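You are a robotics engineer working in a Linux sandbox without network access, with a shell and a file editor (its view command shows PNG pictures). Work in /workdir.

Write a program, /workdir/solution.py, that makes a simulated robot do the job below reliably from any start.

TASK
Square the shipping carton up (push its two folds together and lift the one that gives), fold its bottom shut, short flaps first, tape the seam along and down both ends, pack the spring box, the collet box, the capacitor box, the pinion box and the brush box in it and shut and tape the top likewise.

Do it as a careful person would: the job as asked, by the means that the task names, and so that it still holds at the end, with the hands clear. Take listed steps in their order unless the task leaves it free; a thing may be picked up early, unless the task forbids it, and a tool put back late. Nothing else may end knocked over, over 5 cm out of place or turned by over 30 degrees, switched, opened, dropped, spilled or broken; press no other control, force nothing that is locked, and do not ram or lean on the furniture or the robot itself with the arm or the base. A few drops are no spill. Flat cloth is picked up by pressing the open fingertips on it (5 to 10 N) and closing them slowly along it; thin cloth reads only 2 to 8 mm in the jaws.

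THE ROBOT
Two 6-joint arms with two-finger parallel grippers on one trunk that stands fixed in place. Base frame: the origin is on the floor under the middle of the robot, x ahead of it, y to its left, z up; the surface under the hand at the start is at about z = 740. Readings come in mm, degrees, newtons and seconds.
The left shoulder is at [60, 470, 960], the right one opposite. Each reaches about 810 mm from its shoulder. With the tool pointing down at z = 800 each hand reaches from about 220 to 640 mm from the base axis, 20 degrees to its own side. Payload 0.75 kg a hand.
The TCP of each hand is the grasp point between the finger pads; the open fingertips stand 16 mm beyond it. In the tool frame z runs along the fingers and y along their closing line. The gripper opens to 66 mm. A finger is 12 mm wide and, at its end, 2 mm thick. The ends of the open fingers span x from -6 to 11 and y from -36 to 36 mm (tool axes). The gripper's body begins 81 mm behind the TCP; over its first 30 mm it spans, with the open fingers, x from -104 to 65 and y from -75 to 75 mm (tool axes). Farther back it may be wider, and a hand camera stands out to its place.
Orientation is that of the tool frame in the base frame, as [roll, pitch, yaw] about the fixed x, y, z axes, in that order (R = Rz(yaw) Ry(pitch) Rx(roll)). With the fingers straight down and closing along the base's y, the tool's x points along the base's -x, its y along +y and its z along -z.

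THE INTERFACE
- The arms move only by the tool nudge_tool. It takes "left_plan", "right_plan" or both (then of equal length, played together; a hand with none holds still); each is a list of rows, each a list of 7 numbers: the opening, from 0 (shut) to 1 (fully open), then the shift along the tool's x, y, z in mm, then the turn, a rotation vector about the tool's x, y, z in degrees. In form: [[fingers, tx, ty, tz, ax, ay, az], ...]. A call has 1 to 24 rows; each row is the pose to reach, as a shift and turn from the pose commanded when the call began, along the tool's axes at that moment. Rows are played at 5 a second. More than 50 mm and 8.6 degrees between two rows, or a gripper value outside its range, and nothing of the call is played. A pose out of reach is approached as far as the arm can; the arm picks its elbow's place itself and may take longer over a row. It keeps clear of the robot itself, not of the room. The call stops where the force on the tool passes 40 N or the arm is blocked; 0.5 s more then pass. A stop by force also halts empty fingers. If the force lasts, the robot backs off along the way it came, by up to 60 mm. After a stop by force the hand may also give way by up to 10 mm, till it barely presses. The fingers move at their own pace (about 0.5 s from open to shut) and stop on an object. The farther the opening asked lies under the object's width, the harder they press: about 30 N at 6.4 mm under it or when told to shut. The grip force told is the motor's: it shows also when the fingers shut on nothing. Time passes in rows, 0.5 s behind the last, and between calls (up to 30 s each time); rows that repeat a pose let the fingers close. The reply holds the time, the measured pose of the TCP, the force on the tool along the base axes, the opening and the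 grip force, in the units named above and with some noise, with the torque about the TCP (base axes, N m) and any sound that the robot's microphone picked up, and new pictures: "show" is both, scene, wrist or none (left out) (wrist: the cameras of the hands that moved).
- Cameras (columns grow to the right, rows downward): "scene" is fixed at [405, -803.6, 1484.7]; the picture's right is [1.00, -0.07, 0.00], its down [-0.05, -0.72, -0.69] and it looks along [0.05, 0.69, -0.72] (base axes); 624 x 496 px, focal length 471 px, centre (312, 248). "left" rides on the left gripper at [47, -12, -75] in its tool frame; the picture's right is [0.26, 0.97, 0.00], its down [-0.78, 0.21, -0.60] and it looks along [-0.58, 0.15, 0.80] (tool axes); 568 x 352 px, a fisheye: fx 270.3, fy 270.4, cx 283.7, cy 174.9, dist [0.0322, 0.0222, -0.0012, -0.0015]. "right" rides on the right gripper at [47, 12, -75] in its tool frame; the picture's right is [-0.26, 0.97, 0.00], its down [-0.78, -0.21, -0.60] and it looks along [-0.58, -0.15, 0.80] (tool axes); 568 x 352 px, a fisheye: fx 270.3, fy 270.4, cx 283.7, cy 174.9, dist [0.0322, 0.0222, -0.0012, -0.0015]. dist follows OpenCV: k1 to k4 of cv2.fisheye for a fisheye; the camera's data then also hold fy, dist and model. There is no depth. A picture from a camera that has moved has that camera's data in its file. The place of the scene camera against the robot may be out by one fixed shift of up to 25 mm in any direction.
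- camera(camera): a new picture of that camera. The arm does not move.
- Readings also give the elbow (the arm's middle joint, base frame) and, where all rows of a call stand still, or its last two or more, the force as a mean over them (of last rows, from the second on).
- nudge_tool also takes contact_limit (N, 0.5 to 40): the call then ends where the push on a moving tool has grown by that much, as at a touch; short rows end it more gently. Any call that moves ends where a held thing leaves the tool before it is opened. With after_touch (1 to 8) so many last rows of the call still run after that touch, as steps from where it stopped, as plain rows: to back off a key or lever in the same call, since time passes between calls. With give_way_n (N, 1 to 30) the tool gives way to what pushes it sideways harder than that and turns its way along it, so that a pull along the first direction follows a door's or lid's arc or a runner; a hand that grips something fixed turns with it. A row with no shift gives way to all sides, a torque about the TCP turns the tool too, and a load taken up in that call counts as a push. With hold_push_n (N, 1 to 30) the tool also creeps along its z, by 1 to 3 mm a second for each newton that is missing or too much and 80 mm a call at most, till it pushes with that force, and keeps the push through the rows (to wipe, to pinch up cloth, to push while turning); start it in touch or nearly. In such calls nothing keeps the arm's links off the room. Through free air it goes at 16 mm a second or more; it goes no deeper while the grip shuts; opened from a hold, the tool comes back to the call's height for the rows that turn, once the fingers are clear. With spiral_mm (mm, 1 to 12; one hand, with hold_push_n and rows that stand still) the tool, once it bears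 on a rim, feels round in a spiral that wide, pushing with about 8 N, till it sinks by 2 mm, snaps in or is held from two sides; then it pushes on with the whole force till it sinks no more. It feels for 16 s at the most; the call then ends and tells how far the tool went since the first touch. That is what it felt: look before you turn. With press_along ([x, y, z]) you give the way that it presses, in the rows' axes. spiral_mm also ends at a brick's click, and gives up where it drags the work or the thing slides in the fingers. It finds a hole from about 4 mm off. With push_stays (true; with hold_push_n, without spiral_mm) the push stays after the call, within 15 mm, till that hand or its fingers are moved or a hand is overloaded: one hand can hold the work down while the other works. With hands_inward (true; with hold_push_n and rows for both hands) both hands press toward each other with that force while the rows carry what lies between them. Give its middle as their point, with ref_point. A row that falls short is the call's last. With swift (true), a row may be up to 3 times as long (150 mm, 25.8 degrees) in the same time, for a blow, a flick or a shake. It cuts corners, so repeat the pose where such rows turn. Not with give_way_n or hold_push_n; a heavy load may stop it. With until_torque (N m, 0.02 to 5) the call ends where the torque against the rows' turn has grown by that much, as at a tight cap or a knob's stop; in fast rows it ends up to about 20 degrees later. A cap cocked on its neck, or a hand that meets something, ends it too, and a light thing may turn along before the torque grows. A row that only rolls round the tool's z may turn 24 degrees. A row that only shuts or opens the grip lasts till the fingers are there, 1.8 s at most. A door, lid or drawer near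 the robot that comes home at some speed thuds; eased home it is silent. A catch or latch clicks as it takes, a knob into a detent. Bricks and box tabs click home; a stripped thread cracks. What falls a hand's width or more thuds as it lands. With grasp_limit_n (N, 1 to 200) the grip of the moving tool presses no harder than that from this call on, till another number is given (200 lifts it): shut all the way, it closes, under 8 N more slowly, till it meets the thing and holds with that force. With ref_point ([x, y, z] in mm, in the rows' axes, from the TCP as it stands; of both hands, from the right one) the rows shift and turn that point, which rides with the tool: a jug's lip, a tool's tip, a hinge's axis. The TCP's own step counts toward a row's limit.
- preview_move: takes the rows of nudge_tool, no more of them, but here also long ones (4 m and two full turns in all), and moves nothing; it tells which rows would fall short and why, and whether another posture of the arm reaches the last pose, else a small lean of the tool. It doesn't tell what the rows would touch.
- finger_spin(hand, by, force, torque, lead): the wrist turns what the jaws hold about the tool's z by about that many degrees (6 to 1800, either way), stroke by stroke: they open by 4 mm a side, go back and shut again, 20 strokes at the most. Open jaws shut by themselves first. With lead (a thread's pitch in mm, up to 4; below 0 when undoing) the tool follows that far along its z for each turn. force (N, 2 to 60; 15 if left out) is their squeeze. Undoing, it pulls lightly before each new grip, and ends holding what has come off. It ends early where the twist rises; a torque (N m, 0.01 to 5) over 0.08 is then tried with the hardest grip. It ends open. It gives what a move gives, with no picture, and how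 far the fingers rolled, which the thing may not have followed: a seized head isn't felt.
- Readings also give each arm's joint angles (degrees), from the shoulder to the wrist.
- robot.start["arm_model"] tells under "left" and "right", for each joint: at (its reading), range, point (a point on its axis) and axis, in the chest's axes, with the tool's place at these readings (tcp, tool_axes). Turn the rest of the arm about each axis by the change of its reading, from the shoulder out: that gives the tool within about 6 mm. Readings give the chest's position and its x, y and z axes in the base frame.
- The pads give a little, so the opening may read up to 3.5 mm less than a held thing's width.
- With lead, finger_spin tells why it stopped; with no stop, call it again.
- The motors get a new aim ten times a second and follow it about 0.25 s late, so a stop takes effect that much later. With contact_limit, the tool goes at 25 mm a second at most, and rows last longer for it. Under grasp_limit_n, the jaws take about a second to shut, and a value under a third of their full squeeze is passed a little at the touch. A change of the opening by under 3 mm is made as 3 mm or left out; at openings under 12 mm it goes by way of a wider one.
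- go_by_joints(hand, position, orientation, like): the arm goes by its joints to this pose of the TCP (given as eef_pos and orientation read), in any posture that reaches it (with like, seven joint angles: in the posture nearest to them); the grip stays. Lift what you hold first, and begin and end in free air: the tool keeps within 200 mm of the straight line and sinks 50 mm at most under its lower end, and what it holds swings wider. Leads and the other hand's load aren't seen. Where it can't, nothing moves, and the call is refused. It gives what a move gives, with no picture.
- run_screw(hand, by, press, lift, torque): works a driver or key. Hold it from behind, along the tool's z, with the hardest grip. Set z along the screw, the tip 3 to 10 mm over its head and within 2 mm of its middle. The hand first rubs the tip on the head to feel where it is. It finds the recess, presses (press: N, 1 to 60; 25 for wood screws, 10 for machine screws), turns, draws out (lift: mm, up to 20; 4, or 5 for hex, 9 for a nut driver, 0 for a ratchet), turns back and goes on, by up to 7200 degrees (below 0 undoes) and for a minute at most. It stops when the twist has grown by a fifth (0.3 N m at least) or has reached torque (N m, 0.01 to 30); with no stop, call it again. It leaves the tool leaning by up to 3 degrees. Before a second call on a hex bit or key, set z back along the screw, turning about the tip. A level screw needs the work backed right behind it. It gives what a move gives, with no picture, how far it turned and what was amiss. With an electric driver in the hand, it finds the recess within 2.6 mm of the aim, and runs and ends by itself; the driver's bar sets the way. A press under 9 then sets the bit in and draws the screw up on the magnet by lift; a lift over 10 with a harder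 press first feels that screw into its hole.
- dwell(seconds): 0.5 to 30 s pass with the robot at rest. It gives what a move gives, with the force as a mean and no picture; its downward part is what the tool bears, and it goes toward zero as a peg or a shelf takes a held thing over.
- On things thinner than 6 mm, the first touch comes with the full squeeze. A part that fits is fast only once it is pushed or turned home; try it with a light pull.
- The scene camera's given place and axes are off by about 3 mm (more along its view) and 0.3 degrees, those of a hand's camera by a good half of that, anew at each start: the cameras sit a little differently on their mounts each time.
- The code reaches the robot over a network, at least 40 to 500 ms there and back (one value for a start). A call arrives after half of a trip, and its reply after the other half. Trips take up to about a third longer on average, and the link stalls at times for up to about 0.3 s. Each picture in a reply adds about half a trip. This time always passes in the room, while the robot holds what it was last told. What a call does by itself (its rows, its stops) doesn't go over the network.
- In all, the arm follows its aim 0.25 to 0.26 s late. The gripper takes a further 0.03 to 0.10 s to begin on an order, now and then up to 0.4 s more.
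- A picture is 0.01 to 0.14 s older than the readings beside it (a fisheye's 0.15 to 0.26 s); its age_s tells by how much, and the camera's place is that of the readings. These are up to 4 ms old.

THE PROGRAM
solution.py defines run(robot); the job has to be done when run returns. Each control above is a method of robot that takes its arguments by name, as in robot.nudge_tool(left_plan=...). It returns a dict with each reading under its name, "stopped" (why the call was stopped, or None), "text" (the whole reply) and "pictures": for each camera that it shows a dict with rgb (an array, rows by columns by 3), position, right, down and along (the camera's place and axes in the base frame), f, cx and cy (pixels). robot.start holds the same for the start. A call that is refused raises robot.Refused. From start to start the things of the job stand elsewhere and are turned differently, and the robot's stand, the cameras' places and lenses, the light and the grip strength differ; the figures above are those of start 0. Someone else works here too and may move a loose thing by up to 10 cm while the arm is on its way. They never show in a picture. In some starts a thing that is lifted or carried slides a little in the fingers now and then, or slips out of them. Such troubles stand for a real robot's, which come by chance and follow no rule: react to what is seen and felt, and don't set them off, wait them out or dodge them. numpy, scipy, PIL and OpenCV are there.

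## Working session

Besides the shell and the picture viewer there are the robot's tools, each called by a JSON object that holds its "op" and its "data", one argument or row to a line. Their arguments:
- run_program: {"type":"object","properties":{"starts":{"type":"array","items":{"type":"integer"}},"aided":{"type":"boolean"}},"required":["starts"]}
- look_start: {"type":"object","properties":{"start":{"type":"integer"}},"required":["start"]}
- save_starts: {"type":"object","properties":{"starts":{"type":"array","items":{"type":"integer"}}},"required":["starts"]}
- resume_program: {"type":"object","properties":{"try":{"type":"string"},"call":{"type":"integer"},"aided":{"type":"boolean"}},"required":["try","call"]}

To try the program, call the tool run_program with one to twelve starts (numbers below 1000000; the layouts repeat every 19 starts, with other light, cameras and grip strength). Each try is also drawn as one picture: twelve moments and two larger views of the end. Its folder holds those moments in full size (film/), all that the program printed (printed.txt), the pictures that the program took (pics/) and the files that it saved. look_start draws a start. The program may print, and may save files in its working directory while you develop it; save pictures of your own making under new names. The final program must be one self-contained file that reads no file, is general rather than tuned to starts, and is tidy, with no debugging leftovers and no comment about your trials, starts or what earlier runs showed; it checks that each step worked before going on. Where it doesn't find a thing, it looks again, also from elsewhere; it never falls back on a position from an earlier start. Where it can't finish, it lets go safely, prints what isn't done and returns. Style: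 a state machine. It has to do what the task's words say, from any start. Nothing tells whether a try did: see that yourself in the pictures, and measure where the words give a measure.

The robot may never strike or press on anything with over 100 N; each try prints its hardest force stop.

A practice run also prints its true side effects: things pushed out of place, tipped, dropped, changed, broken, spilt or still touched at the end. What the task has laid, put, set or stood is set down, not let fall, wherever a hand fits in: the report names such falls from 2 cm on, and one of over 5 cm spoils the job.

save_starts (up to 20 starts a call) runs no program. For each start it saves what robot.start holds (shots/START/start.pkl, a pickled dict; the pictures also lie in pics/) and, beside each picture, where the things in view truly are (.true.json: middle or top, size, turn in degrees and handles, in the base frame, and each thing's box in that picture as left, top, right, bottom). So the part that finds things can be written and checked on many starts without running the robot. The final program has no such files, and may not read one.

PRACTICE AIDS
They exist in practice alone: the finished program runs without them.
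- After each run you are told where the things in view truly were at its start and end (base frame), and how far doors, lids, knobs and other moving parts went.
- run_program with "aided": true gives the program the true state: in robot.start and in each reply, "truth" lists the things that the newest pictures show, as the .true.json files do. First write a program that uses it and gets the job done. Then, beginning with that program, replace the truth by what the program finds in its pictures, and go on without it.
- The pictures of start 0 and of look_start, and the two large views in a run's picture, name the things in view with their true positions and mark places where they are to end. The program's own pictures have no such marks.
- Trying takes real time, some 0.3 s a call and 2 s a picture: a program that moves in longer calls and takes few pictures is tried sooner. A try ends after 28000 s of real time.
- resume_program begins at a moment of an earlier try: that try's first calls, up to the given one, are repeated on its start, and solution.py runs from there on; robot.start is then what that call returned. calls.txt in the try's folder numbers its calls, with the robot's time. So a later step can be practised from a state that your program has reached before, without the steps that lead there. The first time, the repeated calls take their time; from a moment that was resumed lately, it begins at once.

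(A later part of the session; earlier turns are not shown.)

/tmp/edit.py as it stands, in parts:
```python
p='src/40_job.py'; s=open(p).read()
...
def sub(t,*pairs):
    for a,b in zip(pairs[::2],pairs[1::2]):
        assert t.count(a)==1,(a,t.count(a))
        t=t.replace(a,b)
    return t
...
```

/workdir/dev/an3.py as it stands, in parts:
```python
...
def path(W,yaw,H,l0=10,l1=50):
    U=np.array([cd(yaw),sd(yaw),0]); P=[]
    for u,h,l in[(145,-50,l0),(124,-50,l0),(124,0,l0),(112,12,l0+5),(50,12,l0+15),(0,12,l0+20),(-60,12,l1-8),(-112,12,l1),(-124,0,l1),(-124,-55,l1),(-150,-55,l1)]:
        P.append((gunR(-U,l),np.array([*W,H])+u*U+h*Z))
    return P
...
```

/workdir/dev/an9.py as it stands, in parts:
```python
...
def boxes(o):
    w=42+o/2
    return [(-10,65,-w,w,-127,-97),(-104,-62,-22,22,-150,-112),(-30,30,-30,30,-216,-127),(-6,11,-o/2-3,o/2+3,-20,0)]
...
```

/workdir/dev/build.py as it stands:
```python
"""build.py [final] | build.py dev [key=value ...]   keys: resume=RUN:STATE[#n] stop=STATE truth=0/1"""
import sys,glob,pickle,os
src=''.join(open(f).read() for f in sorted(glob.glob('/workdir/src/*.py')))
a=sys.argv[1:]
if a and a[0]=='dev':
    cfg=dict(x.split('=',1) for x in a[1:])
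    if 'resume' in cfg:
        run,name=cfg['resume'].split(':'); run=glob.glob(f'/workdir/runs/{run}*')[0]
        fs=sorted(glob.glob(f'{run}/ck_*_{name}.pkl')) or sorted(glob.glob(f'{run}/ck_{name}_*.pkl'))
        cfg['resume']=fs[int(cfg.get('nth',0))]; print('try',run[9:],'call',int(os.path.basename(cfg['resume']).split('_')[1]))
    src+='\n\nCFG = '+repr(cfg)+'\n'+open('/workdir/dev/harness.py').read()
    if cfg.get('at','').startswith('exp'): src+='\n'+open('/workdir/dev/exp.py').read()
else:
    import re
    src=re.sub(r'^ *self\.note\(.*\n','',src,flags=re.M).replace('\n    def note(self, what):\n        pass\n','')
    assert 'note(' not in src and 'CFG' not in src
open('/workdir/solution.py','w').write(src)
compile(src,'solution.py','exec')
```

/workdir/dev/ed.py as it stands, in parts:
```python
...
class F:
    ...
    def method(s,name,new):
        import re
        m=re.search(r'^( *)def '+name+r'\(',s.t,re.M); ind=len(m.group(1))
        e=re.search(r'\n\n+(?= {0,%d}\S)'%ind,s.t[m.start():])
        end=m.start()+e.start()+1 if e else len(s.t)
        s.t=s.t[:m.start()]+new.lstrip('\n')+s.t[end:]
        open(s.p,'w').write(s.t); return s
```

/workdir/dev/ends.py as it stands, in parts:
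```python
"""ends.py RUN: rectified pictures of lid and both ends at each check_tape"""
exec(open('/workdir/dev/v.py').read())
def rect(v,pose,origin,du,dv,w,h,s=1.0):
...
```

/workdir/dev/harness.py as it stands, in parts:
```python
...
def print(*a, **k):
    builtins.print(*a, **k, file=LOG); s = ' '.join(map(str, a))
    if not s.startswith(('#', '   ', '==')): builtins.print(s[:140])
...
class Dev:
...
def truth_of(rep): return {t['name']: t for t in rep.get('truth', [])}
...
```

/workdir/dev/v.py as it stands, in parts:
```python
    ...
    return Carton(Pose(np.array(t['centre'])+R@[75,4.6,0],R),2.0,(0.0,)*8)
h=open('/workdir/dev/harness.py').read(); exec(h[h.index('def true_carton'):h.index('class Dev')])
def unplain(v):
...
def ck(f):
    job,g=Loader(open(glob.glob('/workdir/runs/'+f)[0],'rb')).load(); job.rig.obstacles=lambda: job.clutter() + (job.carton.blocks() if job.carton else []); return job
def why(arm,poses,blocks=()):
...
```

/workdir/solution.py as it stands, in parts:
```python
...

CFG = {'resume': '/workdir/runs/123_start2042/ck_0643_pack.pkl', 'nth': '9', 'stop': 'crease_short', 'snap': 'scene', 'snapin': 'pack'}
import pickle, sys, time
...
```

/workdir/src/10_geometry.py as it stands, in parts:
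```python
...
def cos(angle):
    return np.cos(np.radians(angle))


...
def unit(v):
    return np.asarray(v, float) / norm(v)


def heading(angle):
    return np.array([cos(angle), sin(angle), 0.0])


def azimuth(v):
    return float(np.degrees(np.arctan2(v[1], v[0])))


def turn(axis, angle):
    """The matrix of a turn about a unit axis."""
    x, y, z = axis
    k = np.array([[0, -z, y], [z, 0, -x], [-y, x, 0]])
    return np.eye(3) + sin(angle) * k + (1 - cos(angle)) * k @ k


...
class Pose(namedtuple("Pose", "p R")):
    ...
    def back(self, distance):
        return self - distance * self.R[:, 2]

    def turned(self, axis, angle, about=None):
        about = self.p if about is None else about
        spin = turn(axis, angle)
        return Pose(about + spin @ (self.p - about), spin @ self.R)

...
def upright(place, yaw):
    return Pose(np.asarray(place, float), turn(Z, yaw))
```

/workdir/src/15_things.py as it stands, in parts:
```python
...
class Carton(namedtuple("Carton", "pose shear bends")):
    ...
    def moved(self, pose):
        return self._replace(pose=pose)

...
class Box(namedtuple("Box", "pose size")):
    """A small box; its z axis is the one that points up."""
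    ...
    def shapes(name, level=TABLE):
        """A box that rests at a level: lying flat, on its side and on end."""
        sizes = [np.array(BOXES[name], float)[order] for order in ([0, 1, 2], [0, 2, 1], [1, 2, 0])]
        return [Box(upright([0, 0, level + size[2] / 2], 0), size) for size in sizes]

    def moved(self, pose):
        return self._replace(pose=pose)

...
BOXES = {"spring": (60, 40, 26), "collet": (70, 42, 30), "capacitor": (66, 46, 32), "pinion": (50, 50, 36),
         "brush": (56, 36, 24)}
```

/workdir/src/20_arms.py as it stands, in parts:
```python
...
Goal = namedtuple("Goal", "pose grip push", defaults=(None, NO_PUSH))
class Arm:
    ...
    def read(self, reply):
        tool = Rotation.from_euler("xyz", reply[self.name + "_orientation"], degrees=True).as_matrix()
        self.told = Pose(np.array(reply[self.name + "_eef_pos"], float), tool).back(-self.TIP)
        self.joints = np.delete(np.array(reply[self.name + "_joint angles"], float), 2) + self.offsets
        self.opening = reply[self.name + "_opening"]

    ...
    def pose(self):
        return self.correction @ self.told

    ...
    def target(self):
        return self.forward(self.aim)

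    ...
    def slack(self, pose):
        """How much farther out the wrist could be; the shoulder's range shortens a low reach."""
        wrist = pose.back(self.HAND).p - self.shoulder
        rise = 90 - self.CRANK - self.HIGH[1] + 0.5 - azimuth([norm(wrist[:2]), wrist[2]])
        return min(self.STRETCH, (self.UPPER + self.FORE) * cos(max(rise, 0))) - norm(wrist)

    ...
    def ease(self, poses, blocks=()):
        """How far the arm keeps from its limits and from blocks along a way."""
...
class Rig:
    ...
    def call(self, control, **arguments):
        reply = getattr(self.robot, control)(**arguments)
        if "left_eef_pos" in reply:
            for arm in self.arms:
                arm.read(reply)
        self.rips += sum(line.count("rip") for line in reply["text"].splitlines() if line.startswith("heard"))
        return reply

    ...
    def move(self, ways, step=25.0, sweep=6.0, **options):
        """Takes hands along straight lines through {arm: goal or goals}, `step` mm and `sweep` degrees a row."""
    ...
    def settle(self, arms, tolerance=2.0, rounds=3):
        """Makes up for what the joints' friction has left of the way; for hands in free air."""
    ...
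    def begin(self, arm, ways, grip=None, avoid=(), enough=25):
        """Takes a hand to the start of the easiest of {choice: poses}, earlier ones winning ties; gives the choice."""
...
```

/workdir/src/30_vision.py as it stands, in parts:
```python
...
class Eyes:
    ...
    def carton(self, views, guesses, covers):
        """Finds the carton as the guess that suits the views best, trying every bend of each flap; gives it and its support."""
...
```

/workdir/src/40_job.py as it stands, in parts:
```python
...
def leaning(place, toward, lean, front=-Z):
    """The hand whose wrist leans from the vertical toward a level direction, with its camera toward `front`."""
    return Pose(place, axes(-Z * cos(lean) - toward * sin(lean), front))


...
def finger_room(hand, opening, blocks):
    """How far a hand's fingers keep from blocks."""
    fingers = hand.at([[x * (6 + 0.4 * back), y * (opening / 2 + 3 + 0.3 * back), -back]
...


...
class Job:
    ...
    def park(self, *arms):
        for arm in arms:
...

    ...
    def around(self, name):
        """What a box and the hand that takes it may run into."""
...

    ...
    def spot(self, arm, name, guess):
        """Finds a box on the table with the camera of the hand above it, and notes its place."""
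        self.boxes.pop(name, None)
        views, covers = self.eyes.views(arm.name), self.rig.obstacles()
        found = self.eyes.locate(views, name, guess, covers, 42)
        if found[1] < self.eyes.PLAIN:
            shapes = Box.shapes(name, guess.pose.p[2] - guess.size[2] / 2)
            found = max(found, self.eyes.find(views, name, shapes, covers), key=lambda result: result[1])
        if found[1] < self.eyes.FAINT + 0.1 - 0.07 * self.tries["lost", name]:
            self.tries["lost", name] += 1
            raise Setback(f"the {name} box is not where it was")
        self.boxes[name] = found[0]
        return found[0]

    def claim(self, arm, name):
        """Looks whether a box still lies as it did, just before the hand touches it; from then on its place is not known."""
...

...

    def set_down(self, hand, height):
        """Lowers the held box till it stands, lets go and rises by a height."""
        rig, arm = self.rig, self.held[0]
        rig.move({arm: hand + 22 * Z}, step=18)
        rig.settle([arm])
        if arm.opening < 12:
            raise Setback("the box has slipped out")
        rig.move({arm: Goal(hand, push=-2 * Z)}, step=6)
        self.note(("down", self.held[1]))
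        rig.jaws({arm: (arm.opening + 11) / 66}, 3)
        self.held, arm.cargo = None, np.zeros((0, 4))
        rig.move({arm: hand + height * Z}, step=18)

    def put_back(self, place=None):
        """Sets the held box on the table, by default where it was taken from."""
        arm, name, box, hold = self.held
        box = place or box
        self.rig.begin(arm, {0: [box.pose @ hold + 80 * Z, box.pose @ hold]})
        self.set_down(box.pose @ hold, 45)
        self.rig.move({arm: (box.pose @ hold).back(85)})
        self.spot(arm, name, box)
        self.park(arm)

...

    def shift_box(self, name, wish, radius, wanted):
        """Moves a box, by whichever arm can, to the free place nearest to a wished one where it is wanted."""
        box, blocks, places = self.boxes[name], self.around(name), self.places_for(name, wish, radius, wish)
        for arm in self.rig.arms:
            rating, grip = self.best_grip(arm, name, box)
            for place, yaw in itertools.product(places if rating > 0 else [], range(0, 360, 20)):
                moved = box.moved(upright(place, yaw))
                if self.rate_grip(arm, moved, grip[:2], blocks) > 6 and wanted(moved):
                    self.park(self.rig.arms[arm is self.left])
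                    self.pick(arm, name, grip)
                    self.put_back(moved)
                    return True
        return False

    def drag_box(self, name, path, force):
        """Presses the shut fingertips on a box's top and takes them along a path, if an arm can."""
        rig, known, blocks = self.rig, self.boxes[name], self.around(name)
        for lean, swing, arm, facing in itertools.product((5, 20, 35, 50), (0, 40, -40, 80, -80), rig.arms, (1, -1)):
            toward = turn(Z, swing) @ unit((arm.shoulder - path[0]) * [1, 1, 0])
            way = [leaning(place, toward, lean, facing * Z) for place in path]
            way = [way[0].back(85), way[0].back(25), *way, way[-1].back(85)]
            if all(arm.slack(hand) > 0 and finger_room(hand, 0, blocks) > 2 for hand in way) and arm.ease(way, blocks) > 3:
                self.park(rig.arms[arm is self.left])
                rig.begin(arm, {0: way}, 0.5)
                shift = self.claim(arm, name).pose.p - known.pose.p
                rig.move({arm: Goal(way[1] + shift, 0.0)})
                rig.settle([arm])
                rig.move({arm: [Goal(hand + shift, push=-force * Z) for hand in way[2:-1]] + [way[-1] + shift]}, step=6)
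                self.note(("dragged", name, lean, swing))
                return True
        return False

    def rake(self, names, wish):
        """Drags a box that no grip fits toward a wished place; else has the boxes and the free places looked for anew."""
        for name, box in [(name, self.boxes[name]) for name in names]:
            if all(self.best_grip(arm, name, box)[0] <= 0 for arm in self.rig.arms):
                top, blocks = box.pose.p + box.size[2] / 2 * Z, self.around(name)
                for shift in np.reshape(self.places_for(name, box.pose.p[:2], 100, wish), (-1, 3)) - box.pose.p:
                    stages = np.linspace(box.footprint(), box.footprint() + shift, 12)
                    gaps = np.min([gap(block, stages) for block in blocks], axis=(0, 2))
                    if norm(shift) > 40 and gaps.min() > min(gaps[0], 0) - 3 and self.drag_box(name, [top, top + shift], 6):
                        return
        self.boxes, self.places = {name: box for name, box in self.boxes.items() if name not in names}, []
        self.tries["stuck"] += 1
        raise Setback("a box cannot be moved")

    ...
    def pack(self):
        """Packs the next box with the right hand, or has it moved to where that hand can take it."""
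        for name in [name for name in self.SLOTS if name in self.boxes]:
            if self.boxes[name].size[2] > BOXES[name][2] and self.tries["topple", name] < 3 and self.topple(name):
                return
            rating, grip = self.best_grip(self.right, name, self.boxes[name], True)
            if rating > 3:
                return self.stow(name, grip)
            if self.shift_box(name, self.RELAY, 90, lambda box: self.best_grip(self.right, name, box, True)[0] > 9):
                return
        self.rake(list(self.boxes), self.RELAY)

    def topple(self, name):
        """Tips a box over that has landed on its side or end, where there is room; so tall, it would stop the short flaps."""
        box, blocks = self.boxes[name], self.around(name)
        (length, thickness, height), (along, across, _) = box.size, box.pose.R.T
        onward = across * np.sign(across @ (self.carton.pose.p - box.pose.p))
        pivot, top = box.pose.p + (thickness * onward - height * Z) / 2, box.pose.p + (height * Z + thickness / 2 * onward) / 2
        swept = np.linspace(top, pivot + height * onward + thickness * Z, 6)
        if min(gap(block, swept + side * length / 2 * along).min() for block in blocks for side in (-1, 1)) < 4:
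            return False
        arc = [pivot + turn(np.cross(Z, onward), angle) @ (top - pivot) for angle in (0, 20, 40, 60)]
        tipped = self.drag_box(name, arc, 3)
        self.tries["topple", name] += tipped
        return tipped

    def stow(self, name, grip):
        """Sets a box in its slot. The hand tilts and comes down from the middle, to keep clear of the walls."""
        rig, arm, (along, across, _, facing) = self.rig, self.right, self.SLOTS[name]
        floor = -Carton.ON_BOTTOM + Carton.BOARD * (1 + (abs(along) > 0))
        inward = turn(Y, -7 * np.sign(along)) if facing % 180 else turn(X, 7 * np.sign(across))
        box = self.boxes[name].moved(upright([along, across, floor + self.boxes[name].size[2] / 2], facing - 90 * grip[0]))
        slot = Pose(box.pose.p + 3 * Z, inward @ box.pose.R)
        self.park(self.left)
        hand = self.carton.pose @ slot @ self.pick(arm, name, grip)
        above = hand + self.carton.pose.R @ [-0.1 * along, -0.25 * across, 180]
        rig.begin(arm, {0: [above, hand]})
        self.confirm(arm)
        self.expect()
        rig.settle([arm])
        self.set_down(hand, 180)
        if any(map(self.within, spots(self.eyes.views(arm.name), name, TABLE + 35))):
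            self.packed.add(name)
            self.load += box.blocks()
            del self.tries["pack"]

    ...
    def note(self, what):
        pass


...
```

```bash
cd /workdir; cp dev/exp.py keep/exp_old.py; cat > dev/exp.py <<'E'
def exp_topple(job):
    rig=job.rig; name='capacitor'; arm=job.left
    for off,force,lean in eval(CFG['v']):
        box=job.boxes[name]
        (length, thickness, height), (along, across, _) = box.size, box.pose.R.T
        onward = across * np.sign(across @ (job.carton.pose.p - box.pose.p))
        pivot, top = box.pose.p + (thickness * onward - height * Z) / 2, box.pose.p + height * Z/2 + off * onward
        arc = [pivot + turn(np.cross(Z, onward), angle) @ (top - pivot) for angle in (0, 20, 40, 60)]
        toward = unit((arm.shoulder - top) * [1, 1, 0])
        way = [leaning(place, toward, lean, Z) for place in arc]
        way = [way[0].back(85), way[0].back(25), *way, way[-1].back(85)]
        rig.begin(arm, {0: way}, 0.5)
        seen = job.claim(arm, name); shift = seen.pose.p - box.pose.p
        rig.move({arm: Goal(way[1] + shift, 0.0)}); rig.settle([arm])
        ims=[]
        for hand in way[2:-1]:
            rig.move({arm: Goal(hand + shift, push=-force * Z)}, step=6)
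            rep=rig.call('camera', camera='left'); t=truth_of(rep).get('capacitor box') or {}
            ims.append(np.asarray(rep['pictures']['left']['rgb'])[:,:,::-1])
            print('T',off,force,lean,(arm.pose.p-arm.target.p).round(), t.get('centre'), t.get('tilt'))
        cv2.imwrite(f'snap_{off}_{force}_{lean}.png',np.hstack(ims))
        rig.move({arm: way[-1]+shift}, step=10)
        rep=rig.call('camera', camera='left'); t=truth_of(rep).get('capacitor box') or {}
        print('T end', t.get('centre'), t.get('tilt'))
        if t.get('tilt',0)!=90 or t['centre'][2]<760: break
        job.boxes[name]=seen.moved(seen.pose+ (np.array(t['centre'])+Dev.gauge-seen.pose.p))
E
python dev/build.py dev resume=123_start2042:pack nth=9 at=exp_topple 'v=[(8,3,20),(4,5,20),(2,5,20)]'
```

```text
try runs/123_start2042 call 643
```

{"op": "resume_program", "data": {
  "try": "runs/123_start2042",
  "call": 643,
  "aided": true
}}

```text
start 2042: the program crashed; ended at 1590 s after 0 calls; force stops 0; side effects: none; picture: runs/125_start2042/film.png
truly, at the start (base frame, mm): shipping carton middle [452.0, -83.0, 742.0], turned -93.0 degrees; spring box middle [281.0, 104.0, 753.0], turned -96.0 degrees; shipping carton inside top [410.0, -80.0, 818.0], turned -93.0 degrees; collet box middle [345.0, 268.0, 755.0], turned 63.0 degrees; capacitor box middle [580.0, 114.0, 756.0], turned 108.0 degrees; pinion box middle [503.0, 182.0, 758.0], turned -7.0 degrees; brush box middle [401.0, 151.0, 752.0], turned 77.0 degrees; shipping carton front bottom flap middle [366.0, -78.0, 742.0], turned to 0.0 degrees (shut 90.0, open 0.0); shipping carton left bottom flap middle [372.0, -43.0, 748.0], turned to 0.0 degrees (shut 90.0, open 0.0); shipping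 carton back bottom flap middle [357.0, -227.0, 751.0], turned to 0.0 degrees (shut 90.0, open 0.0); shipping carton left wall middle [454.0, -48.0, 748.0], turned to 2.0 degrees (shut 90.0, open 0.0); shipping carton right bottom flap middle [359.0, -263.0, 744.0], turned to -0.0 degrees (shut 90.0, open 0.0); shipping carton back wall middle [443.0, -233.0, 751.0], turned to 178.0 degrees (shut 90.0, open 0.0); shipping carton left top flap middle [537.0, -53.0, 748.0], turned to 0.0 degrees (shut 90.0, open 0.0); shipping carton front top flap middle [538.0, -88.0, 742.0], turned to 0.0 degrees (shut 90.0, open 0.0); shipping carton back top flap middle [529.0, -238.0, 751.0], turned to 0.0 degrees (shut 90.0, open 0.0)
truly, at the end (base frame, mm): shipping carton middle [490.0, -105.0, 790.0], turned -46.0 degrees; collet box middle [440.0, -115.0, 761.0], turned 44.0 degrees; capacitor box middle [396.0, 37.0, 763.0], turned 33.0 degrees; pinion box middle [524.0, 256.0, 758.0], turned -90.0 degrees; brush box middle [401.0, 151.0, 752.0], turned 77.0 degrees; shipping carton back top flap middle [360.0, -239.0, 858.0], turned to -59.3 degrees (shut 90.0, open 0.0)
truly, parts that move: shipping carton front bottom flap turns from 90 (shut) to 0 (open) degrees: 0 at the start, 0 to 0 on the way, 0 at the end; shipping carton left bottom flap turns from 90 (shut) to 0 (open) degrees: 0 at the start, 0 to 0 on the way, 0 at the end; shipping carton back bottom flap turns from 90 (shut) to 0 (open) degrees: 0 at the start, 0 to 0 on the way, 0 at the end; shipping carton left wall turns from 90 (shut) to 0 (open) degrees: 2 at the start, 2 to 2 on the way, 2 at the end; shipping carton right bottom flap turns from 90 (shut) to 0 (open) degrees: -0 at the start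, -0 to -0 on the way, -0 at the end; shipping carton back wall turns from 90 (shut) to 0 (open) degrees: 178 at the start, 178 to 178 on the way, 178 at the end; shipping carton left top flap turns from 90 (shut) to 0 (open) degrees: 0 at the start, 0 to 0 on the way, 0 at the end; shipping carton front top flap turns from 90 (shut) to 0 (open) degrees: 0 at the start, 0 to 0 on the way, 0 at the end
Traceback (most recent call last):
  File "solution.py", line 2349, in run
    try: globals()[CFG['at']](job) if 'at' in CFG else job.run()
         ~~~~~~~~~~~~~~~~~~~~^^^^^
  File "solution.py", line 2364, in exp_topple
    rig.begin(arm, {0: way}, 0.5)
    ~~~~~~~~~^^^^^^^^^^^^^^^^^^^^
  File "solution.py", line 624, in begin
    raise Unreachable(f"the {arm.name} arm finds no way to do that there")
<run_path>.Unreachable: the left arm finds no way to do that there
```

```bash
cd /workdir; sed -i 's/leaning(place, toward, lean, Z)/leaning(place, toward, lean, -Z)/' dev/exp.py; python dev/build.py dev resume=123_start2042:pack nth=9 at=exp_topple 'v=[(8,3,20),(4,5,20),(2,5,20)]'
```

```text
try runs/123_start2042 call 643
```

{"op": "resume_program", "data": {
  "try": "runs/123_start2042",
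  "call": 643,
  "aided": true
}}

```text
start 2042: the program ran to its end; ended at 1647 s after 44 calls; force stops 0; side effects: none; picture: runs/126_start2042/film.png
truly, at the start (base frame, mm): shipping carton middle [452.0, -83.0, 742.0], turned -93.0 degrees; spring box middle [281.0, 104.0, 753.0], turned -96.0 degrees; shipping carton inside top [410.0, -80.0, 818.0], turned -93.0 degrees; collet box middle [345.0, 268.0, 755.0], turned 63.0 degrees; capacitor box middle [580.0, 114.0, 756.0], turned 108.0 degrees; pinion box middle [503.0, 182.0, 758.0], turned -7.0 degrees; brush box middle [401.0, 151.0, 752.0], turned 77.0 degrees; shipping carton front bottom flap middle [366.0, -78.0, 742.0], turned to 0.0 degrees (shut 90.0, open 0.0); shipping carton left bottom flap middle [372.0, -43.0, 748.0], turned to 0.0 degrees (shut 90.0, open 0.0); shipping carton back bottom flap middle [357.0, -227.0, 751.0], turned to 0.0 degrees (shut 90.0, open 0.0); shipping carton left wall middle [454.0, -48.0, 748.0], turned to 2.0 degrees (shut 90.0, open 0.0); shipping carton right bottom flap middle [359.0, -263.0, 744.0], turned to -0.0 degrees (shut 90.0, open 0.0); shipping carton back wall middle [443.0, -233.0, 751.0], turned to 178.0 degrees (shut 90.0, open 0.0); shipping carton left top flap middle [537.0, -53.0, 748.0], turned to 0.0 degrees (shut 90.0, open 0.0); shipping carton front top flap middle [538.0, -88.0, 742.0], turned to 0.0 degrees (shut 90.0, open 0.0); shipping carton back top flap middle [529.0, -238.0, 751.0], turned to 0.0 degrees (shut 90.0, open 0.0)
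truly, at the end (base frame, mm): shipping carton middle [506.0, -169.0, 790.0], turned -57.0 degrees; collet box middle [456.0, -169.0, 761.0], turned 34.0 degrees; capacitor box middle [452.0, -46.0, 763.0], turned 12.0 degrees; pinion box middle [524.0, 256.0, 758.0], turned -90.0 degrees; brush box middle [401.0, 151.0, 752.0], turned 77.0 degrees; shipping carton left top flap middle [382.0, -119.0, 872.0], turned to -1.4 degrees (shut 90.0, open 0.0); shipping carton left wall middle [383.0, -119.0, 790.0], turned to 87.5 degrees (shut 90.0, open 0.0); shipping carton front top flap middle [535.0, -150.0, 854.0], turned to -65.4 degrees (shut 90.0, open 0.0); shipping carton left bottom flap middle [405.0, -151.0, 745.0], turned to 89.7 degrees (shut 90.0, open 0.0); shipping carton front bottom flap middle [474.0, -190.0, 742.0], turned to 90.0 degrees (shut 90.0, open 0.0); shipping carton back bottom flap middle [413.0, -237.0, 742.0], turned to 90.0 degrees (shut 90.0, open 0.0); shipping carton back wall middle [381.0, -258.0, 790.0], turned to 92.5 degrees (shut 90.0, open 0.0); shipping carton back top flap middle [353.0, -275.0, 858.0], turned to -58.8 degrees (shut 90.0, open 0.0); shipping carton right bottom flap middle [482.0, -276.0, 745.0], turned to 89.7 degrees (shut 90.0, open 0.0); shipping carton right top flap middle [504.0, -307.0, 872.0], turned to -0.0 degrees (shut 90.0, open 0.0); shipping carton right wall middle [504.0, -307.0, 790.0], turned to 87.5 degrees (shut 90.0, open 0.0)
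truly, parts that move: shipping carton front bottom flap turns from 90 (shut) to 0 (open) degrees: 0 at the start, 0 to 90.1 on the way, 90 at the end; shipping carton left bottom flap turns from 90 (shut) to 0 (open) degrees: 0 at the start, 0 to 89.7 on the way, 89.7 at the end; shipping carton back bottom flap turns from 90 (shut) to 0 (open) degrees: 0 at the start, 0 to 90 on the way, 90 at the end; shipping carton left wall turns from 90 (shut) to 0 (open) degrees: 2 at the start, 2 to 87.5 on the way, 87.5 at the end; shipping carton right bottom flap turns from 90 (shut) to 0 (open) degrees: -0 at the start, -0 to 89.8 on the way, 89.7 at the end; shipping carton back wall turns from 90 (shut) to 0 (open) degrees: 178 at the start, 92.5 to 178 on the way, 92.5 at the end; shipping carton left top flap turns from 90 (shut) to 0 (open) degrees: 0 at the start, -1.4 to 0 on the way, -1.4 at the end; shipping carton front top flap turns from 90 (shut) to 0 (open) degrees: 0 at the start, -65.6 to 0 on the way, -65.4 at the end
T 8 3 20 [ 2. -3.  6.] [398.0, 34.0, 765.0] 81
T 8 3 20 [ 1. -3.  5.] [402.0, 28.0, 767.0] 66
T 8 3 20 [-2.  2. -5.] [395.0, 39.0, 763.0] 90
T 8 3 20 [-2.  3. -6.] [395.0, 39.0, 763.0] 90
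T end [395.0, 39.0, 763.0] 90
T 4 5 20 [ 1. -1.  4.] [400.0, 33.0, 763.0] 90
T 4 5 20 [2. 2. 3.] [409.0, 22.0, 763.0] 90
T 4 5 20 [3. 1. 7.] [419.0, 7.0, 763.0] 90
T 4 5 20 [ 5. -3. 17.] [428.0, -7.0, 763.0] 90
T end [428.0, -9.0, 763.0] 90
T 2 5 20 [-1. -1.  4.] [432.0, -14.0, 763.0] 90
T 2 5 20 [0. 2. 2.] [440.0, -25.0, 763.0] 90
T 2 5 20 [2. 2. 6.] [451.0, -40.0, 763.0] 90
T 2 5 20 [ 6. -1. 15.] [461.0, -54.0, 763.0] 90
T end [452.0, -46.0, 763.0] 90
end r=42 cpu=1
```

```bash
cd /workdir; grep -n "class Box" -A34 src/15_things.py; grep -n "class Pose" -A48 src/10_geometry.py; grep -n "def begin" -A22 src/20_arms.py
```

```text
75:class Box(namedtuple("Box", "pose size")):
76-    """A small box; its z axis is the one that points up."""
77-
78-    @staticmethod
79-    def shapes(name, level=TABLE):
80-        """A box that rests at a level: lying flat, on its side and on end."""
81-        sizes = [np.array(BOXES[name], float)[order] for order in ([0, 1, 2], [0, 2, 1], [1, 2, 0])]
82-        return [Box(upright([0, 0, level + size[2] / 2], 0), size) for size in sizes]
83-
84-    def moved(self, pose):
85-        return self._replace(pose=pose)
86-
87-    def blocks(self):
88-        return [Block(self.pose, self.size / 2)]
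89-
90-    def footprint(self):
91-        return self.pose.at(np.array([[1, 1, 0], [1, -1, 0], [-1, 1, 0], [-1, -1, 0]]) * self.size / 2)
92-
93-    def grip(self, quarter, lean, skew=0, tilt=0):
94-        """A hand's pose in the box's frame, its wrist leaning away from its camera. Squeezing undoes skew and tilt."""
95-        place = np.array([-min(max(lean - 5, 0), 10) * (quarter % 2 == 0), 0, self.size[2] / 2 - 13])
96-        return upright(np.zeros(3), 90 * quarter + skew) @ Pose(place, turn(X, tilt) @ axes(X * sin(lean) - Z * cos(lean), X))
97-
98-
99-class Gun(namedtuple("Gun", "pose")):
100-    """The tape gun, in a frame whose x runs from the handle to the roller and whose z is along the roller."""
101-
102-    ON_SIDE, WEIGHT = 29.0, 5.0
103-    ROLLER, ROLLER_RADIUS = np.array([141.5, -50.5, 0]), 12.0
104-    BALLS = np.array([[42, 8, 0, 58], [130, -45, 0, 32], [-40, -17, 0, 25], [-130, -17, 0, 25]], float)
105-
106-    def moved(self, pose):
107-        return self._replace(pose=pose)
108-
109-    def blocks(self):
84:class Pose(namedtuple("Pose", "p R")):
85-    """A place and three axes. The place of a hand is the point between its fingertips."""
86-
87-    def __add__(self, shift):
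88-        return Pose(self.p + shift, self.R)
89-
90-    def __sub__(self, shift):
91-        return Pose(self.p - shift, self.R)
92-
93-    def __matmul__(self, other):
94-        return Pose(self.at(other.p), self.R @ other.R)
95-
96-    def at(self, local):
97-        return self.p + np.asarray(local, float) @ self.R.T
98-
99-    def local(self, points):
100-        return (np.asarray(points, float) - self.p) @ self.R
101-
102-    def inverse(self):
103-        return Pose(-self.p @ self.R, self.R.T)
104-
105-    def back(self, distance):
106-        return self - distance * self.R[:, 2]
107-
108-    def turned(self, axis, angle, about=None):
109-        about = self.p if about is None else about
110-        spin = turn(axis, angle)
111-        return Pose(about + spin @ (self.p - about), spin @ self.R)
112-
113-    def rolled(self, angle):
114-        return self.turned(self.R[:, 2], angle)
115-
116-    def toward(self, other, share):
117-        return Pose(self.p + share * (other.p - self.p), self.R @ from_vector(share * to_vector(self.R.T @ other.R)))
118-
119-    def angle_to(self, other):
120-        return norm(to_vector(self.R.T @ other.R))
121-
122-
123-Block = namedtuple("Block", "pose half")
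124-
125-
126-def gap(block, points):
127-    """How far points lie outside a block."""
128-    outside = np.abs(block.pose.local(points)) - block.half
129-    return np.linalg.norm(np.maximum(outside, 0), axis=-1) + np.minimum(outside.max(-1), 0)
130-
131-
132-def upright(place, yaw):
355:    def begin(self, arm, ways, grip=None, avoid=(), enough=25):
356-        """Takes a hand to the start of the easiest of {choice: poses}, earlier ones winning ties; gives the choice."""
357-        rated = {choice: arm.ease(poses, avoid) for choice, poses in ways.items()}
358-        choice = max(rated, key=lambda c: min(rated[c], enough))
359-        if rated[choice] < -8:
360-            raise Unreachable(f"the {arm.name} arm finds no way to do that there")
361-        self.travel(arm, ways[choice][0], grip)
362-        return choice
```

```bash
cd /workdir; python - <<'E'
import sys,re; sys.path.insert(0,'/workdir/dev'); from ed import F
F('15').sub('''    def grip(self, quarter, lean, skew=0, tilt=0):''','''    def tipped(self, quarter, angle):
        """The box leaning over a lower edge, toward one finger of a grip."""
        side = self.pose.R @ heading(90 * quarter + 90)
        edge = self.pose.p + (self.size[1 - quarter % 2] * side - self.size[2] * Z) / 2
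        return self.moved(self.pose.turned(np.cross(Z, side), angle, edge))

    def grip(self, quarter, lean, skew=0, tilt=0):''')
s=open('src/40_job.py').read()
a=s.index('    def topple('); b=s.index('    def stow(')
s=s[:a]+s[b:]
open('src/40_job.py','w').write(s)
F('40').sub(
'shapes = Box.shapes(name, guess.pose.p[2] - guess.size[2] / 2)','shapes = Box.shapes(name, guess.pose.p[2] - np.abs(guess.pose.R[2]) @ guess.size / 2)',
'''    def set_down(self, hand, height):
        """Lowers the held box till it stands, lets go and rises by a height."""''','''    def set_down(self, hand, away):
        """Lowers the held box till it stands, lets go and moves away by a shift."""''',
'rig.move({arm: hand + height * Z}, step=18)','rig.move({arm: hand + away}, step=18)',
'self.set_down(box.pose @ hold, 45)','self.set_down(box.pose @ hold, 45 * box.pose.R[:, 2])',
'self.set_down(hand, 180)','self.set_down(hand, 180 * Z)',
'''    def shift_box(self, name, wish, radius, wanted):
        """Moves a box, by whichever arm can, to the free place nearest to a wished one where it is wanted."""''',
'''    def shift_box(self, name, wish, radius, wanted=bool, tip=0):
        """Moves a box, by whichever arm can, to the free place nearest to a wished one where it is wanted; may tip it over."""''',
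'moved = box.moved(upright(place, yaw))\n','moved = box.moved(upright(place, yaw)).tipped(grip[0], tip)\n',
'''        """Packs the next box with the right hand, or has it moved to where that hand can take it."""''',
'''        """Packs the next box with the right hand, or has it moved to where that hand can take it.

        A box on its side or end is laid flat first; so tall, it would stop the short flaps."""''',
'''            if self.boxes[name].size[2] > BOXES[name][2] and self.tries["topple", name] < 3 and self.topple(name):
''','''            tall = self.boxes[name].size[2] > BOXES[name][2]
            if tall and self.tries["pack"] < 8 and self.shift_box(name, self.RELAY, 120, tip=48):
''')
F('40').method('drag_box','''    def drag_box(self, name, shift):
        """Presses the shut fingertips on a box's top and moves it by a shift, if an arm can."""
        rig, known, blocks = self.rig, self.boxes[name], self.around(name)
        for lean, swing, arm, facing in itertools.product((5, 20, 35, 50), (0, 40, -40, 80, -80), rig.arms, (1, -1)):
            toward = turn(Z, swing) @ unit((arm.shoulder - known.pose.p) * [1, 1, 0])
            hand = leaning(known.pose.p + known.size[2] / 2 * Z, toward, lean, facing * Z)
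            way = [hand.back(85), hand, hand + shift, (hand + shift).back(85)]
            if all(arm.slack(pose) > 0 and finger_room(pose, 0, blocks) > 2 for pose in way) and arm.ease(way, blocks) > 3:
                self.park(rig.arms[arm is self.left])
                rig.begin(arm, {0: way}, 0.5)
                hand += self.claim(arm, name).pose.p - known.pose.p
                rig.move({arm: Goal(hand.back(25), 0.0)})
                rig.settle([arm])
                rig.move({arm: [Goal(hand, push=-6 * Z), Goal(hand + shift, push=-6 * Z), (hand + shift).back(85)]}, step=6)
                self.note(("dragged", name, lean, swing))
                return True
        return False
''')
F('40').sub('top, blocks = box.pose.p + box.size[2] / 2 * Z, self.around(name)\n                for shift in','for shift in',
'for block in blocks], axis=(0, 2))','for block in self.around(name)], axis=(0, 2))',
'self.drag_box(name, [top, top + shift], 6)','self.drag_box(name, shift)')
E
grep -n "def drag_box" -A36 src/40_job.py; awk 'length>130{print FILENAME": "FNR": "length}' src/*.py
cat > /tmp/t.py <<'E'
exec(open('/workdir/dev/v.py').read())
import time
for f in ['123_start2042/ck_0643_pack.pkl']:
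  for name in BOXES:
   for k in (1,2):
    j=ck(f); b=j.boxes.pop('capacitor'); j.boxes={}; s=Box.shapes(name)[k]; j.boxes[name]=s.moved(upright([*b.pose.p[:2],s.pose.p[2]],33))
    class B(Exception): pass
    def pick(arm,name,grip): print('   ',name,k,arm.name,grip,end=' '); j.g=grip; j.a=arm
    def put(m):
        h=m.pose@m.grip(*j.g[:2]); print(m.pose.p.round(), round(azimuth(m.pose.R[:,0])), why(j.a,[h+70*Z,h],j.around(name)), end=' ')
    j.pick=pick; j.put_back=put; j.park=lambda *a:None
    t=time.time(); print(j.shift_box(name,j.RELAY,120,tip=48), round(time.time()-t,1))
E
python /tmp/t.py
```

```text
426:    def drag_box(self, name, shift):
427-        """Presses the shut fingertips on a box's top and moves it by a shift, if an arm can."""
428-        rig, known, blocks = self.rig, self.boxes[name], self.around(name)
429-        for lean, swing, arm, facing in itertools.product((5, 20, 35, 50), (0, 40, -40, 80, -80), rig.arms, (1, -1)):
430-            toward = turn(Z, swing) @ unit((arm.shoulder - known.pose.p) * [1, 1, 0])
431-            hand = leaning(known.pose.p + known.size[2] / 2 * Z, toward, lean, facing * Z)
432-            way = [hand.back(85), hand, hand + shift, (hand + shift).back(85)]
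433-            if all(arm.slack(pose) > 0 and finger_room(pose, 0, blocks) > 2 for pose in way) and arm.ease(way, blocks) > 3:
434-                self.park(rig.arms[arm is self.left])
435-                rig.begin(arm, {0: way}, 0.5)
436-                hand += self.claim(arm, name).pose.p - known.pose.p
437-                rig.move({arm: Goal(hand.back(25), 0.0)})
438-                rig.settle([arm])
439-                rig.move({arm: [Goal(hand, push=-6 * Z), Goal(hand + shift, push=-6 * Z), (hand + shift).back(85)]}, step=6)
440-                self.note(("dragged", name, lean, swing))
441-                return True
442-        return False
443-
444-    def rake(self, names, wish):
445-        """Drags a box that no grip fits toward a wished place; else has the boxes and the free places looked for anew."""
446-        for name, box in [(name, self.boxes[name]) for name in names]:
447-            if all(self.best_grip(arm, name, box)[0] <= 0 for arm in self.rig.arms):
448-                for shift in np.reshape(self.places_for(name, box.pose.p[:2], 100, wish), (-1, 3)) - box.pose.p:
449-                    stages = np.linspace(box.footprint(), box.footprint() + shift, 12)
450-                    gaps = np.min([gap(block, stages) for block in self.around(name)], axis=(0, 2))
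451-                    if norm(shift) > 40 and gaps.min() > min(gaps[0], 0) - 3 and self.drag_box(name, shift):
452-                        return
453-        self.boxes, self.places = {name: box for name, box in self.boxes.items() if name not in names}, []
454-        self.tries["stuck"] += 1
455-        raise Setback("a box cannot be moved")
456-
457-    def in_the_way(self, item, margin=0):
458-        """Whether a box lies where the carton or a hand needs room, or could not be fetched later."""
459-        (name, box), flat = item, self.at_opening()
460-        opened = Carton(upright([*self.WORK, TABLE + Carton.ON_BOTTOM], self.WORK_YAW), 90.0, (0, -55, 0, -55) + (90,) * 4)
461-        zones = [Block(upright([*self.WORK, TABLE], -55), np.array([185.0, 125, 60])),
462-                 Block(upright(flat.corner(-1, -1), flat.yaw), np.array([85.0, 45, 60])),
    spring 1 left (0, 0, 0, -8) [375.  79. 763.] 0 ease 27 slack 184 room 39 margin 21 lo [ 36.  26. 111.  78.  37. 136.] hi [ 36.  37. 112.  91.  38. 152.] True 0.1
    spring 2 left (0, -12, 0, 0) [375.  87. 770.] 0 ease 19 slack 160 room 50 margin 11 lo [ 31.  29. 103.  64.  51. 151.] hi [ 31.  39. 104.  71.  54. 162.] True 0.0
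    collet 1 left (0, 0, 0, -8) [375.  81. 765.] 0 ease 27 slack 186 room 42 margin 20 lo [ 35.  26. 111.  77.  37. 136.] hi [ 35.  36. 112.  90.  38. 153.] True 0.1
    collet 2 left (0, -12, 0, 0) [375.  91. 775.] 0 ease 18 slack 168 room 59 margin 10 lo [ 30.  27. 104.  63.  51. 151.] hi [ 30.  37. 105.  70.  55. 163.] True 0.0
    capacitor 1 left (0, 0, 12, 0) [375.  82. 767.] 0 ease 27 slack 190 room 45 margin 20 lo [ 35.  25. 112.  77.  37. 137.] hi [ 35.  36. 112.  90.  39. 153.] True 0.0
    capacitor 2 left (0, -12, 0, 0) [375.  90. 774.] 0 ease 18 slack 165 room 57 margin 10 lo [ 30.  28. 104.  64.  51. 151.] hi [ 30.  37. 104.  70.  55. 163.] True 0.0
    pinion 1 left (0, 0, 12, 0) [375.  85. 770.] 0 ease 27 slack 195 room 49 margin 19 lo [ 35.  24. 112.  76.  38. 137.] hi [ 35.  35. 113.  89.  39. 154.] True 0.0
    pinion 2 left (0, 0, 12, 0) [375.  85. 770.] 0 ease 27 slack 195 room 49 margin 19 lo [ 35.  24. 112.  76.  38. 137.] hi [ 35.  35. 113.  89.  39. 154.] True 0.0
    brush 1 left (0, 0, 0, -8) [375.  77. 761.] 0 ease 27 slack 180 room 35 margin 21 lo [ 36.  27. 110.  79.  37. 136.] hi [ 36.  38. 111.  91.  38. 152.] True 0.1
    brush 2 left (0, -12, 0, 0) [375.  85. 768.] 0 ease 19 slack 156 room 47 margin 11 lo [ 31.  30. 103.  65.  50. 151.] hi [ 31.  39. 103.  71.  54. 162.] True 0.0
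```

```bash
cd /workdir; sed -i 's/wanted=bool, tip=0/wanted=lambda box: True, tip=0/' src/40_job.py; python dev/build.py dev resume=123_start2042:pack nth=9 stop=pack after=1 snap=left snapin=pack
```

```text
try runs/123_start2042 call 643
```

{"op": "resume_program", "data": {
  "try": "runs/123_start2042",
  "call": 643,
  "aided": true
}}

```text
start 2042: the program ran to its end; ended at 2110 s after 216 calls; force stops 0; side effects: sp suppressor is still touched; picture: runs/127_start2042/film.png
truly, at the start (base frame, mm): shipping carton middle [452.0, -83.0, 742.0], turned -93.0 degrees; spring box middle [281.0, 104.0, 753.0], turned -96.0 degrees; shipping carton inside top [410.0, -80.0, 818.0], turned -93.0 degrees; collet box middle [345.0, 268.0, 755.0], turned 63.0 degrees; capacitor box middle [580.0, 114.0, 756.0], turned 108.0 degrees; pinion box middle [503.0, 182.0, 758.0], turned -7.0 degrees; brush box middle [401.0, 151.0, 752.0], turned 77.0 degrees; shipping carton front bottom flap middle [366.0, -78.0, 742.0], turned to 0.0 degrees (shut 90.0, open 0.0); shipping carton left bottom flap middle [372.0, -43.0, 748.0], turned to 0.0 degrees (shut 90.0, open 0.0); shipping carton back bottom flap middle [357.0, -227.0, 751.0], turned to 0.0 degrees (shut 90.0, open 0.0); shipping carton left wall middle [454.0, -48.0, 748.0], turned to 2.0 degrees (shut 90.0, open 0.0); shipping carton right bottom flap middle [359.0, -263.0, 744.0], turned to -0.0 degrees (shut 90.0, open 0.0); shipping carton back wall middle [443.0, -233.0, 751.0], turned to 178.0 degrees (shut 90.0, open 0.0); shipping carton left top flap middle [537.0, -53.0, 748.0], turned to 0.0 degrees (shut 90.0, open 0.0); shipping carton front top flap middle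 [538.0, -88.0, 742.0], turned to 0.0 degrees (shut 90.0, open 0.0); shipping carton back top flap middle [529.0, -238.0, 751.0], turned to 0.0 degrees (shut 90.0, open 0.0)
truly, at the end (base frame, mm): shipping carton middle [490.0, -105.0, 790.0], turned -46.0 degrees; spring box middle [366.0, -133.0, 760.0], turned -47.0 degrees; shipping carton inside top [434.0, -158.0, 748.0], turned -46.0 degrees; collet box middle [440.0, -115.0, 761.0], turned 44.0 degrees; capacitor box middle [253.0, 509.0, 1081.0], turned -158.0 degrees; pinion box middle [524.0, 256.0, 758.0], turned -90.0 degrees; brush box middle [402.0, 158.0, 752.0], turned 72.0 degrees; shipping carton back top flap middle [360.0, -239.0, 858.0], turned to -59.3 degrees (shut 90.0, open 0.0)
truly, parts that move: shipping carton front bottom flap turns from 90 (shut) to 0 (open) degrees: 0 at the start, 0 to 90.1 on the way, 90.1 at the end; shipping carton left bottom flap turns from 90 (shut) to 0 (open) degrees: 0 at the start, 0 to 89.8 on the way, 89.8 at the end; shipping carton back bottom flap turns from 90 (shut) to 0 (open) degrees: 0 at the start, 0 to 90 on the way, 90 at the end; shipping carton left wall turns from 90 (shut) to 0 (open) degrees: 2 at the start, 2 to 87.4 on the way, 87.4 at the end; shipping carton right bottom flap turns from 90 (shut) to 0 (open) degrees: -0 at the start, -0 to 89.8 on the way, 89.8 at the end; shipping carton back wall turns from 90 (shut) to 0 (open) degrees: 178 at the start, 92.6 to 178 on the way, 92.6 at the end; shipping carton left top flap turns from 90 (shut) to 0 (open) degrees: 0 at the start, -1.4 to 0 on the way, -1.4 at the end; shipping carton front top flap turns from 90 (shut) to 0 (open) degrees: 0 at the start, -65.6 to 0 on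 the way, -65.6 at the end
pack: the fingers have missed the capacitor box
seek: a box is not in sight
seek: a box is not in sight
seek: a box is not in sight
seek: a box is not in sight
seek: a box is not in sight
seek: a box is not in sight
seek: a box is not in sight
seek: a box is not in sight
Giving up at 'seek': the capacitor box is not packed; the pinion box is not packed; the brush box is not packed; the top is not shut and tap
end r=358 cpu=6
```

```bash
cd /workdir; cut -c1-170 runs/127_start2042/log.txt | head -30; python dev/build.py dev resume=123_start2042:pack nth=14 stop=crease_short
```

```text
== #643 t=1590 r=0 pack
   locate cap 0.92 d[-4 -1  0] y0 
#653 ('picked', 'capacitor', (0, 0, 12, 0)) l[-1  1 -1]o33 C[ 441 -161  790] y-46 t0 w93 b-0/-66/-1/-59
#663 ('down', 'capacitor') l[-2 -2  0]o32  box[-224  115  -23] y-32 t140
   locate cap 0.80 d[ -2 -12  11] y0 
== #670 t=1649 r=34 pack
   locate cap 0.84 d[ -3 -11  11] y-0 
#678 ('picked', 'capacitor', (0, 0, 0, 0)) l[ 2 -5  5]o0 
pack: the fingers have missed the capacitor box
== #685 t=1683 r=55 seek
   find cap 0.27 d[ 373  -85 -358] y6 
   find capacitor none 
seek: a box is not in sight
== #707 t=1739 r=94 seek
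   find capacitor none 
   find capacitor none 
seek: a box is not in sight
== #727 t=1783 r=124 seek
   find cap 0.04 d[ -12 -111 -328] y1 
   find capacitor none 
seek: a box is not in sight
== #749 t=1836 r=160 seek
   find cap 0.03 d[  80  204 -310] y-6 
   find capacitor none 
seek: a box is not in sight
== #771 t=1896 r=203 seek
   find cap 0.42 d[ 384  -93 -368] y-1 
   find capacitor none 
seek: a box is not in sight
== #793 t=1952 r=242 seek
try runs/123_start2042 call 755
```

{"op": "resume_program", "data": {
  "try": "runs/123_start2042",
  "call": 755,
  "aided": true
}}

```text
start 2042: the program ran to its end; ended at 2097 s after 108 calls; force stops 0; side effects: none; picture: runs/128_start2042/film.png
truly, at the start (base frame, mm): shipping carton middle [452.0, -83.0, 742.0], turned -93.0 degrees; spring box middle [281.0, 104.0, 753.0], turned -96.0 degrees; shipping carton inside top [410.0, -80.0, 818.0], turned -93.0 degrees; collet box middle [345.0, 268.0, 755.0], turned 63.0 degrees; capacitor box middle [580.0, 114.0, 756.0], turned 108.0 degrees; pinion box middle [503.0, 182.0, 758.0], turned -7.0 degrees; brush box middle [401.0, 151.0, 752.0], turned 77.0 degrees; shipping carton front bottom flap middle [366.0, -78.0, 742.0], turned to 0.0 degrees (shut 90.0, open 0.0); shipping carton left bottom flap middle [372.0, -43.0, 748.0], turned to 0.0 degrees (shut 90.0, open 0.0); shipping carton back bottom flap middle [357.0, -227.0, 751.0], turned to 0.0 degrees (shut 90.0, open 0.0); shipping carton left wall middle [454.0, -48.0, 748.0], turned to 2.0 degrees (shut 90.0, open 0.0); shipping carton right bottom flap middle [359.0, -263.0, 744.0], turned to -0.0 degrees (shut 90.0, open 0.0); shipping carton back wall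 middle [443.0, -233.0, 751.0], turned to 178.0 degrees (shut 90.0, open 0.0); shipping carton left top flap middle [537.0, -53.0, 748.0], turned to 0.0 degrees (shut 90.0, open 0.0); shipping carton front top flap middle [538.0, -88.0, 742.0], turned to 0.0 degrees (shut 90.0, open 0.0); shipping carton back top flap middle [529.0, -238.0, 751.0], turned to 0.0 degrees (shut 90.0, open 0.0)
truly, at the end (base frame, mm): shipping carton middle [472.0, -121.0, 790.0], turned -41.0 degrees; spring box middle [351.0, -161.0, 760.0], turned -42.0 degrees; collet box middle [424.0, -136.0, 761.0], turned 50.0 degrees; capacitor box middle [469.0, -181.0, 763.0], turned 49.0 degrees; pinion box middle [394.0, -211.0, 761.0], turned 140.0 degrees; brush box middle [459.0, -255.0, 759.0], turned -42.0 degrees; shipping carton back top flap middle [355.0, -267.0, 858.0], turned to -58.9 degrees (shut 90.0, open 0.0); shipping carton front top flap middle [492.0, -99.0, 861.0], turned to -52.7 degrees (shut 90.0, open 0.0); shipping carton left top flap middle [339.0, -108.0, 872.0], turned to -1.4 degrees (shut 90.0, open 0.0); shipping carton back wall middle [376.0, -242.0, 790.0], turned to 92.6 degrees (shut 90.0, open 0.0); shipping carton right top flap middle [509.0, -255.0, 872.0], turned to -0.0 degrees (shut 90.0, open 0.0); shipping carton left wall middle [339.0, -109.0, 790.0], turned to 87.4 degrees (shut 90.0, open 0.0); shipping carton right wall middle [509.0, -255.0, 790.0], turned to 87.4 degrees (shut 90.0, open 0.0); shipping carton left bottom flap middle [369.0, -132.0, 745.0], turned to 89.7 degrees (shut 90.0, open 0.0)
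truly, parts that move: shipping carton front bottom flap turns from 90 (shut) to 0 (open) degrees: 0 at the start, 0 to 90.1 on the way, 90 at the end; shipping carton left bottom flap turns from 90 (shut) to 0 (open) degrees: 0 at the start, 0 to 89.7 on the way, 89.7 at the end; shipping carton back bottom flap turns from 90 (shut) to 0 (open) degrees: 0 at the start, 0 to 90 on the way, 90 at the end; shipping carton left wall turns from 90 (shut) to 0 (open) degrees: 2 at the start, 2 to 87.4 on the way, 87.4 at the end; shipping carton right bottom flap turns from 90 (shut) to 0 (open) degrees: -0 at the start, -0 to 89.8 on the way, 89.7 at the end; shipping carton back wall turns from 90 (shut) to 0 (open) degrees: 178 at the start, 92.6 to 178 on the way, 92.6 at the end; shipping carton left top flap turns from 90 (shut) to 0 (open) degrees: 0 at the start, -1.4 to 0 on the way, -1.4 at the end; shipping carton front top flap turns from 90 (shut) to 0 (open) degrees: 0 at the start, -65.6 to 0 on the way, -52.7 at the end
pack: the carton is not as it was
end r=150 cpu=9
```

```bash
cd /workdir; cut -c1-170 runs/128_start2042/log.txt | head -40
```

```text
== #755 t=1849 r=0 pack
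   locate cap 0.79 d[ 7 -9 -7] y-1 
   find cap 0.79 d[ 7 -9 -7] y-1 
#764 ('dragged', 'capacitor', 20, 0) l[-2  2 -2]o0 C[ 443 -174  790] y-49 t0 w93 b2/-66/-1/-59
== #764 t=1875 r=14 seek
   find cap 0.86 d[1 0 0] y6 
== #773 t=1897 r=27 pack
   locate cap 0.79 d[-6 -7  0] y0 
   find cap 0.81 d[-6 -7  0] y2 
#783 ('picked', 'capacitor', (0, -35, 12, 0)) l[ 0 -3  1]o46 C[ 439 -179  790] y-46 t0 w93 b2/-62/-1/-59
#788 ('down', 'capacitor') l[ 0 -1  1]o46 C[ 429 -182  790] y-41 t0 w93 b2/-53/-1/-59 box[-190  157  -34] y-37 t180
   locate cap 0.92 d[-8 -4  0] y0 
== #794 t=1952 r=58 pack
   locate cap 0.92 d[ 5 -4  0] y-0 
#805 ('picked', 'capacitor', (2, -11)) r[ 0 -1  0]o44 C[ 429 -182  790] y-41 t0 w93 b-0/-53/-1/-59
   locate 0.79 d[ 1 -2  0] y-0 w0 b-0/-1/0/-0  C[ 429 -182  790] y-41 t0 w93 b-0/-53/-1/-59 
pack: the carton is not as it was
== #813 t=1989 r=83 put_back
#820 ('down', 'capacitor') r[0 1 4]o44  box[-189  155  -33] y-37 t178
   locate cap 0.92 d[ 5 -3  0] y0 
   carton 0.95 d[ 1 -2  0] y-0 w-0 b2/-1/-0/1  C[ 429 -182  790] y-41 t0 w93 b-0/-53/-1/-59 
== #834 t=2034 r=111 pack
   locate cap 0.92 d[ 4 -3  0] y-0 
#844 ('picked', 'capacitor', (2, -11)) r[0 0 0]o44 
   locate 0.81 d[ 2 -2  0] y-0 w-0 b0/-1/-1/-0  C[ 429 -182  790] y-41 t0 w93 b-0/-53/-1/-59 
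#854 ('down', 'capacitor') r[-1 -4 -3]o44 C[ 429 -182  790] y-41 t0 w93 b-0/-53/-2/-58 box[ 34  31 -26] y-0 t173
   carton 0.95 d[ 3 -2  0] y-0 w0 b2/-1/-3/-1  C[ 429 -182  790] y-41 t0 w93 b-0/-53/-1/-59 
== #863 t=2096 r=150 crease_short
end r=150 cpu=9
```

```bash
cd /workdir; python - <<'E'
import sys,re; sys.path.insert(0,'/workdir/dev'); from ed import F
F('40').sub('shapes = Box.shapes(name, guess.pose.p[2] - np.abs(guess.pose.R[2]) @ guess.size / 2)','shapes = Box.shapes(name, guess.pose.p[2] - guess.size[2] / 2)',
'''        self.spot(arm, name, box)
        self.park(arm)''','''        if box.pose.R[2, 2] > cos(5):
            self.spot(arm, name, box)
        self.park(arm)''',
'''"""Sets the held box on the table, by default where it was taken from."""''','''"""Sets the held box on the table, by default where it was taken from. One that is tipped over has to be sought anew."""''')
E
awk 'length>130{print FILENAME": "FNR": "length}' src/*.py; python dev/build.py dev resume=123_start2042:pack nth=9 stop=pack after=2
```

```text
try runs/123_start2042 call 643
```

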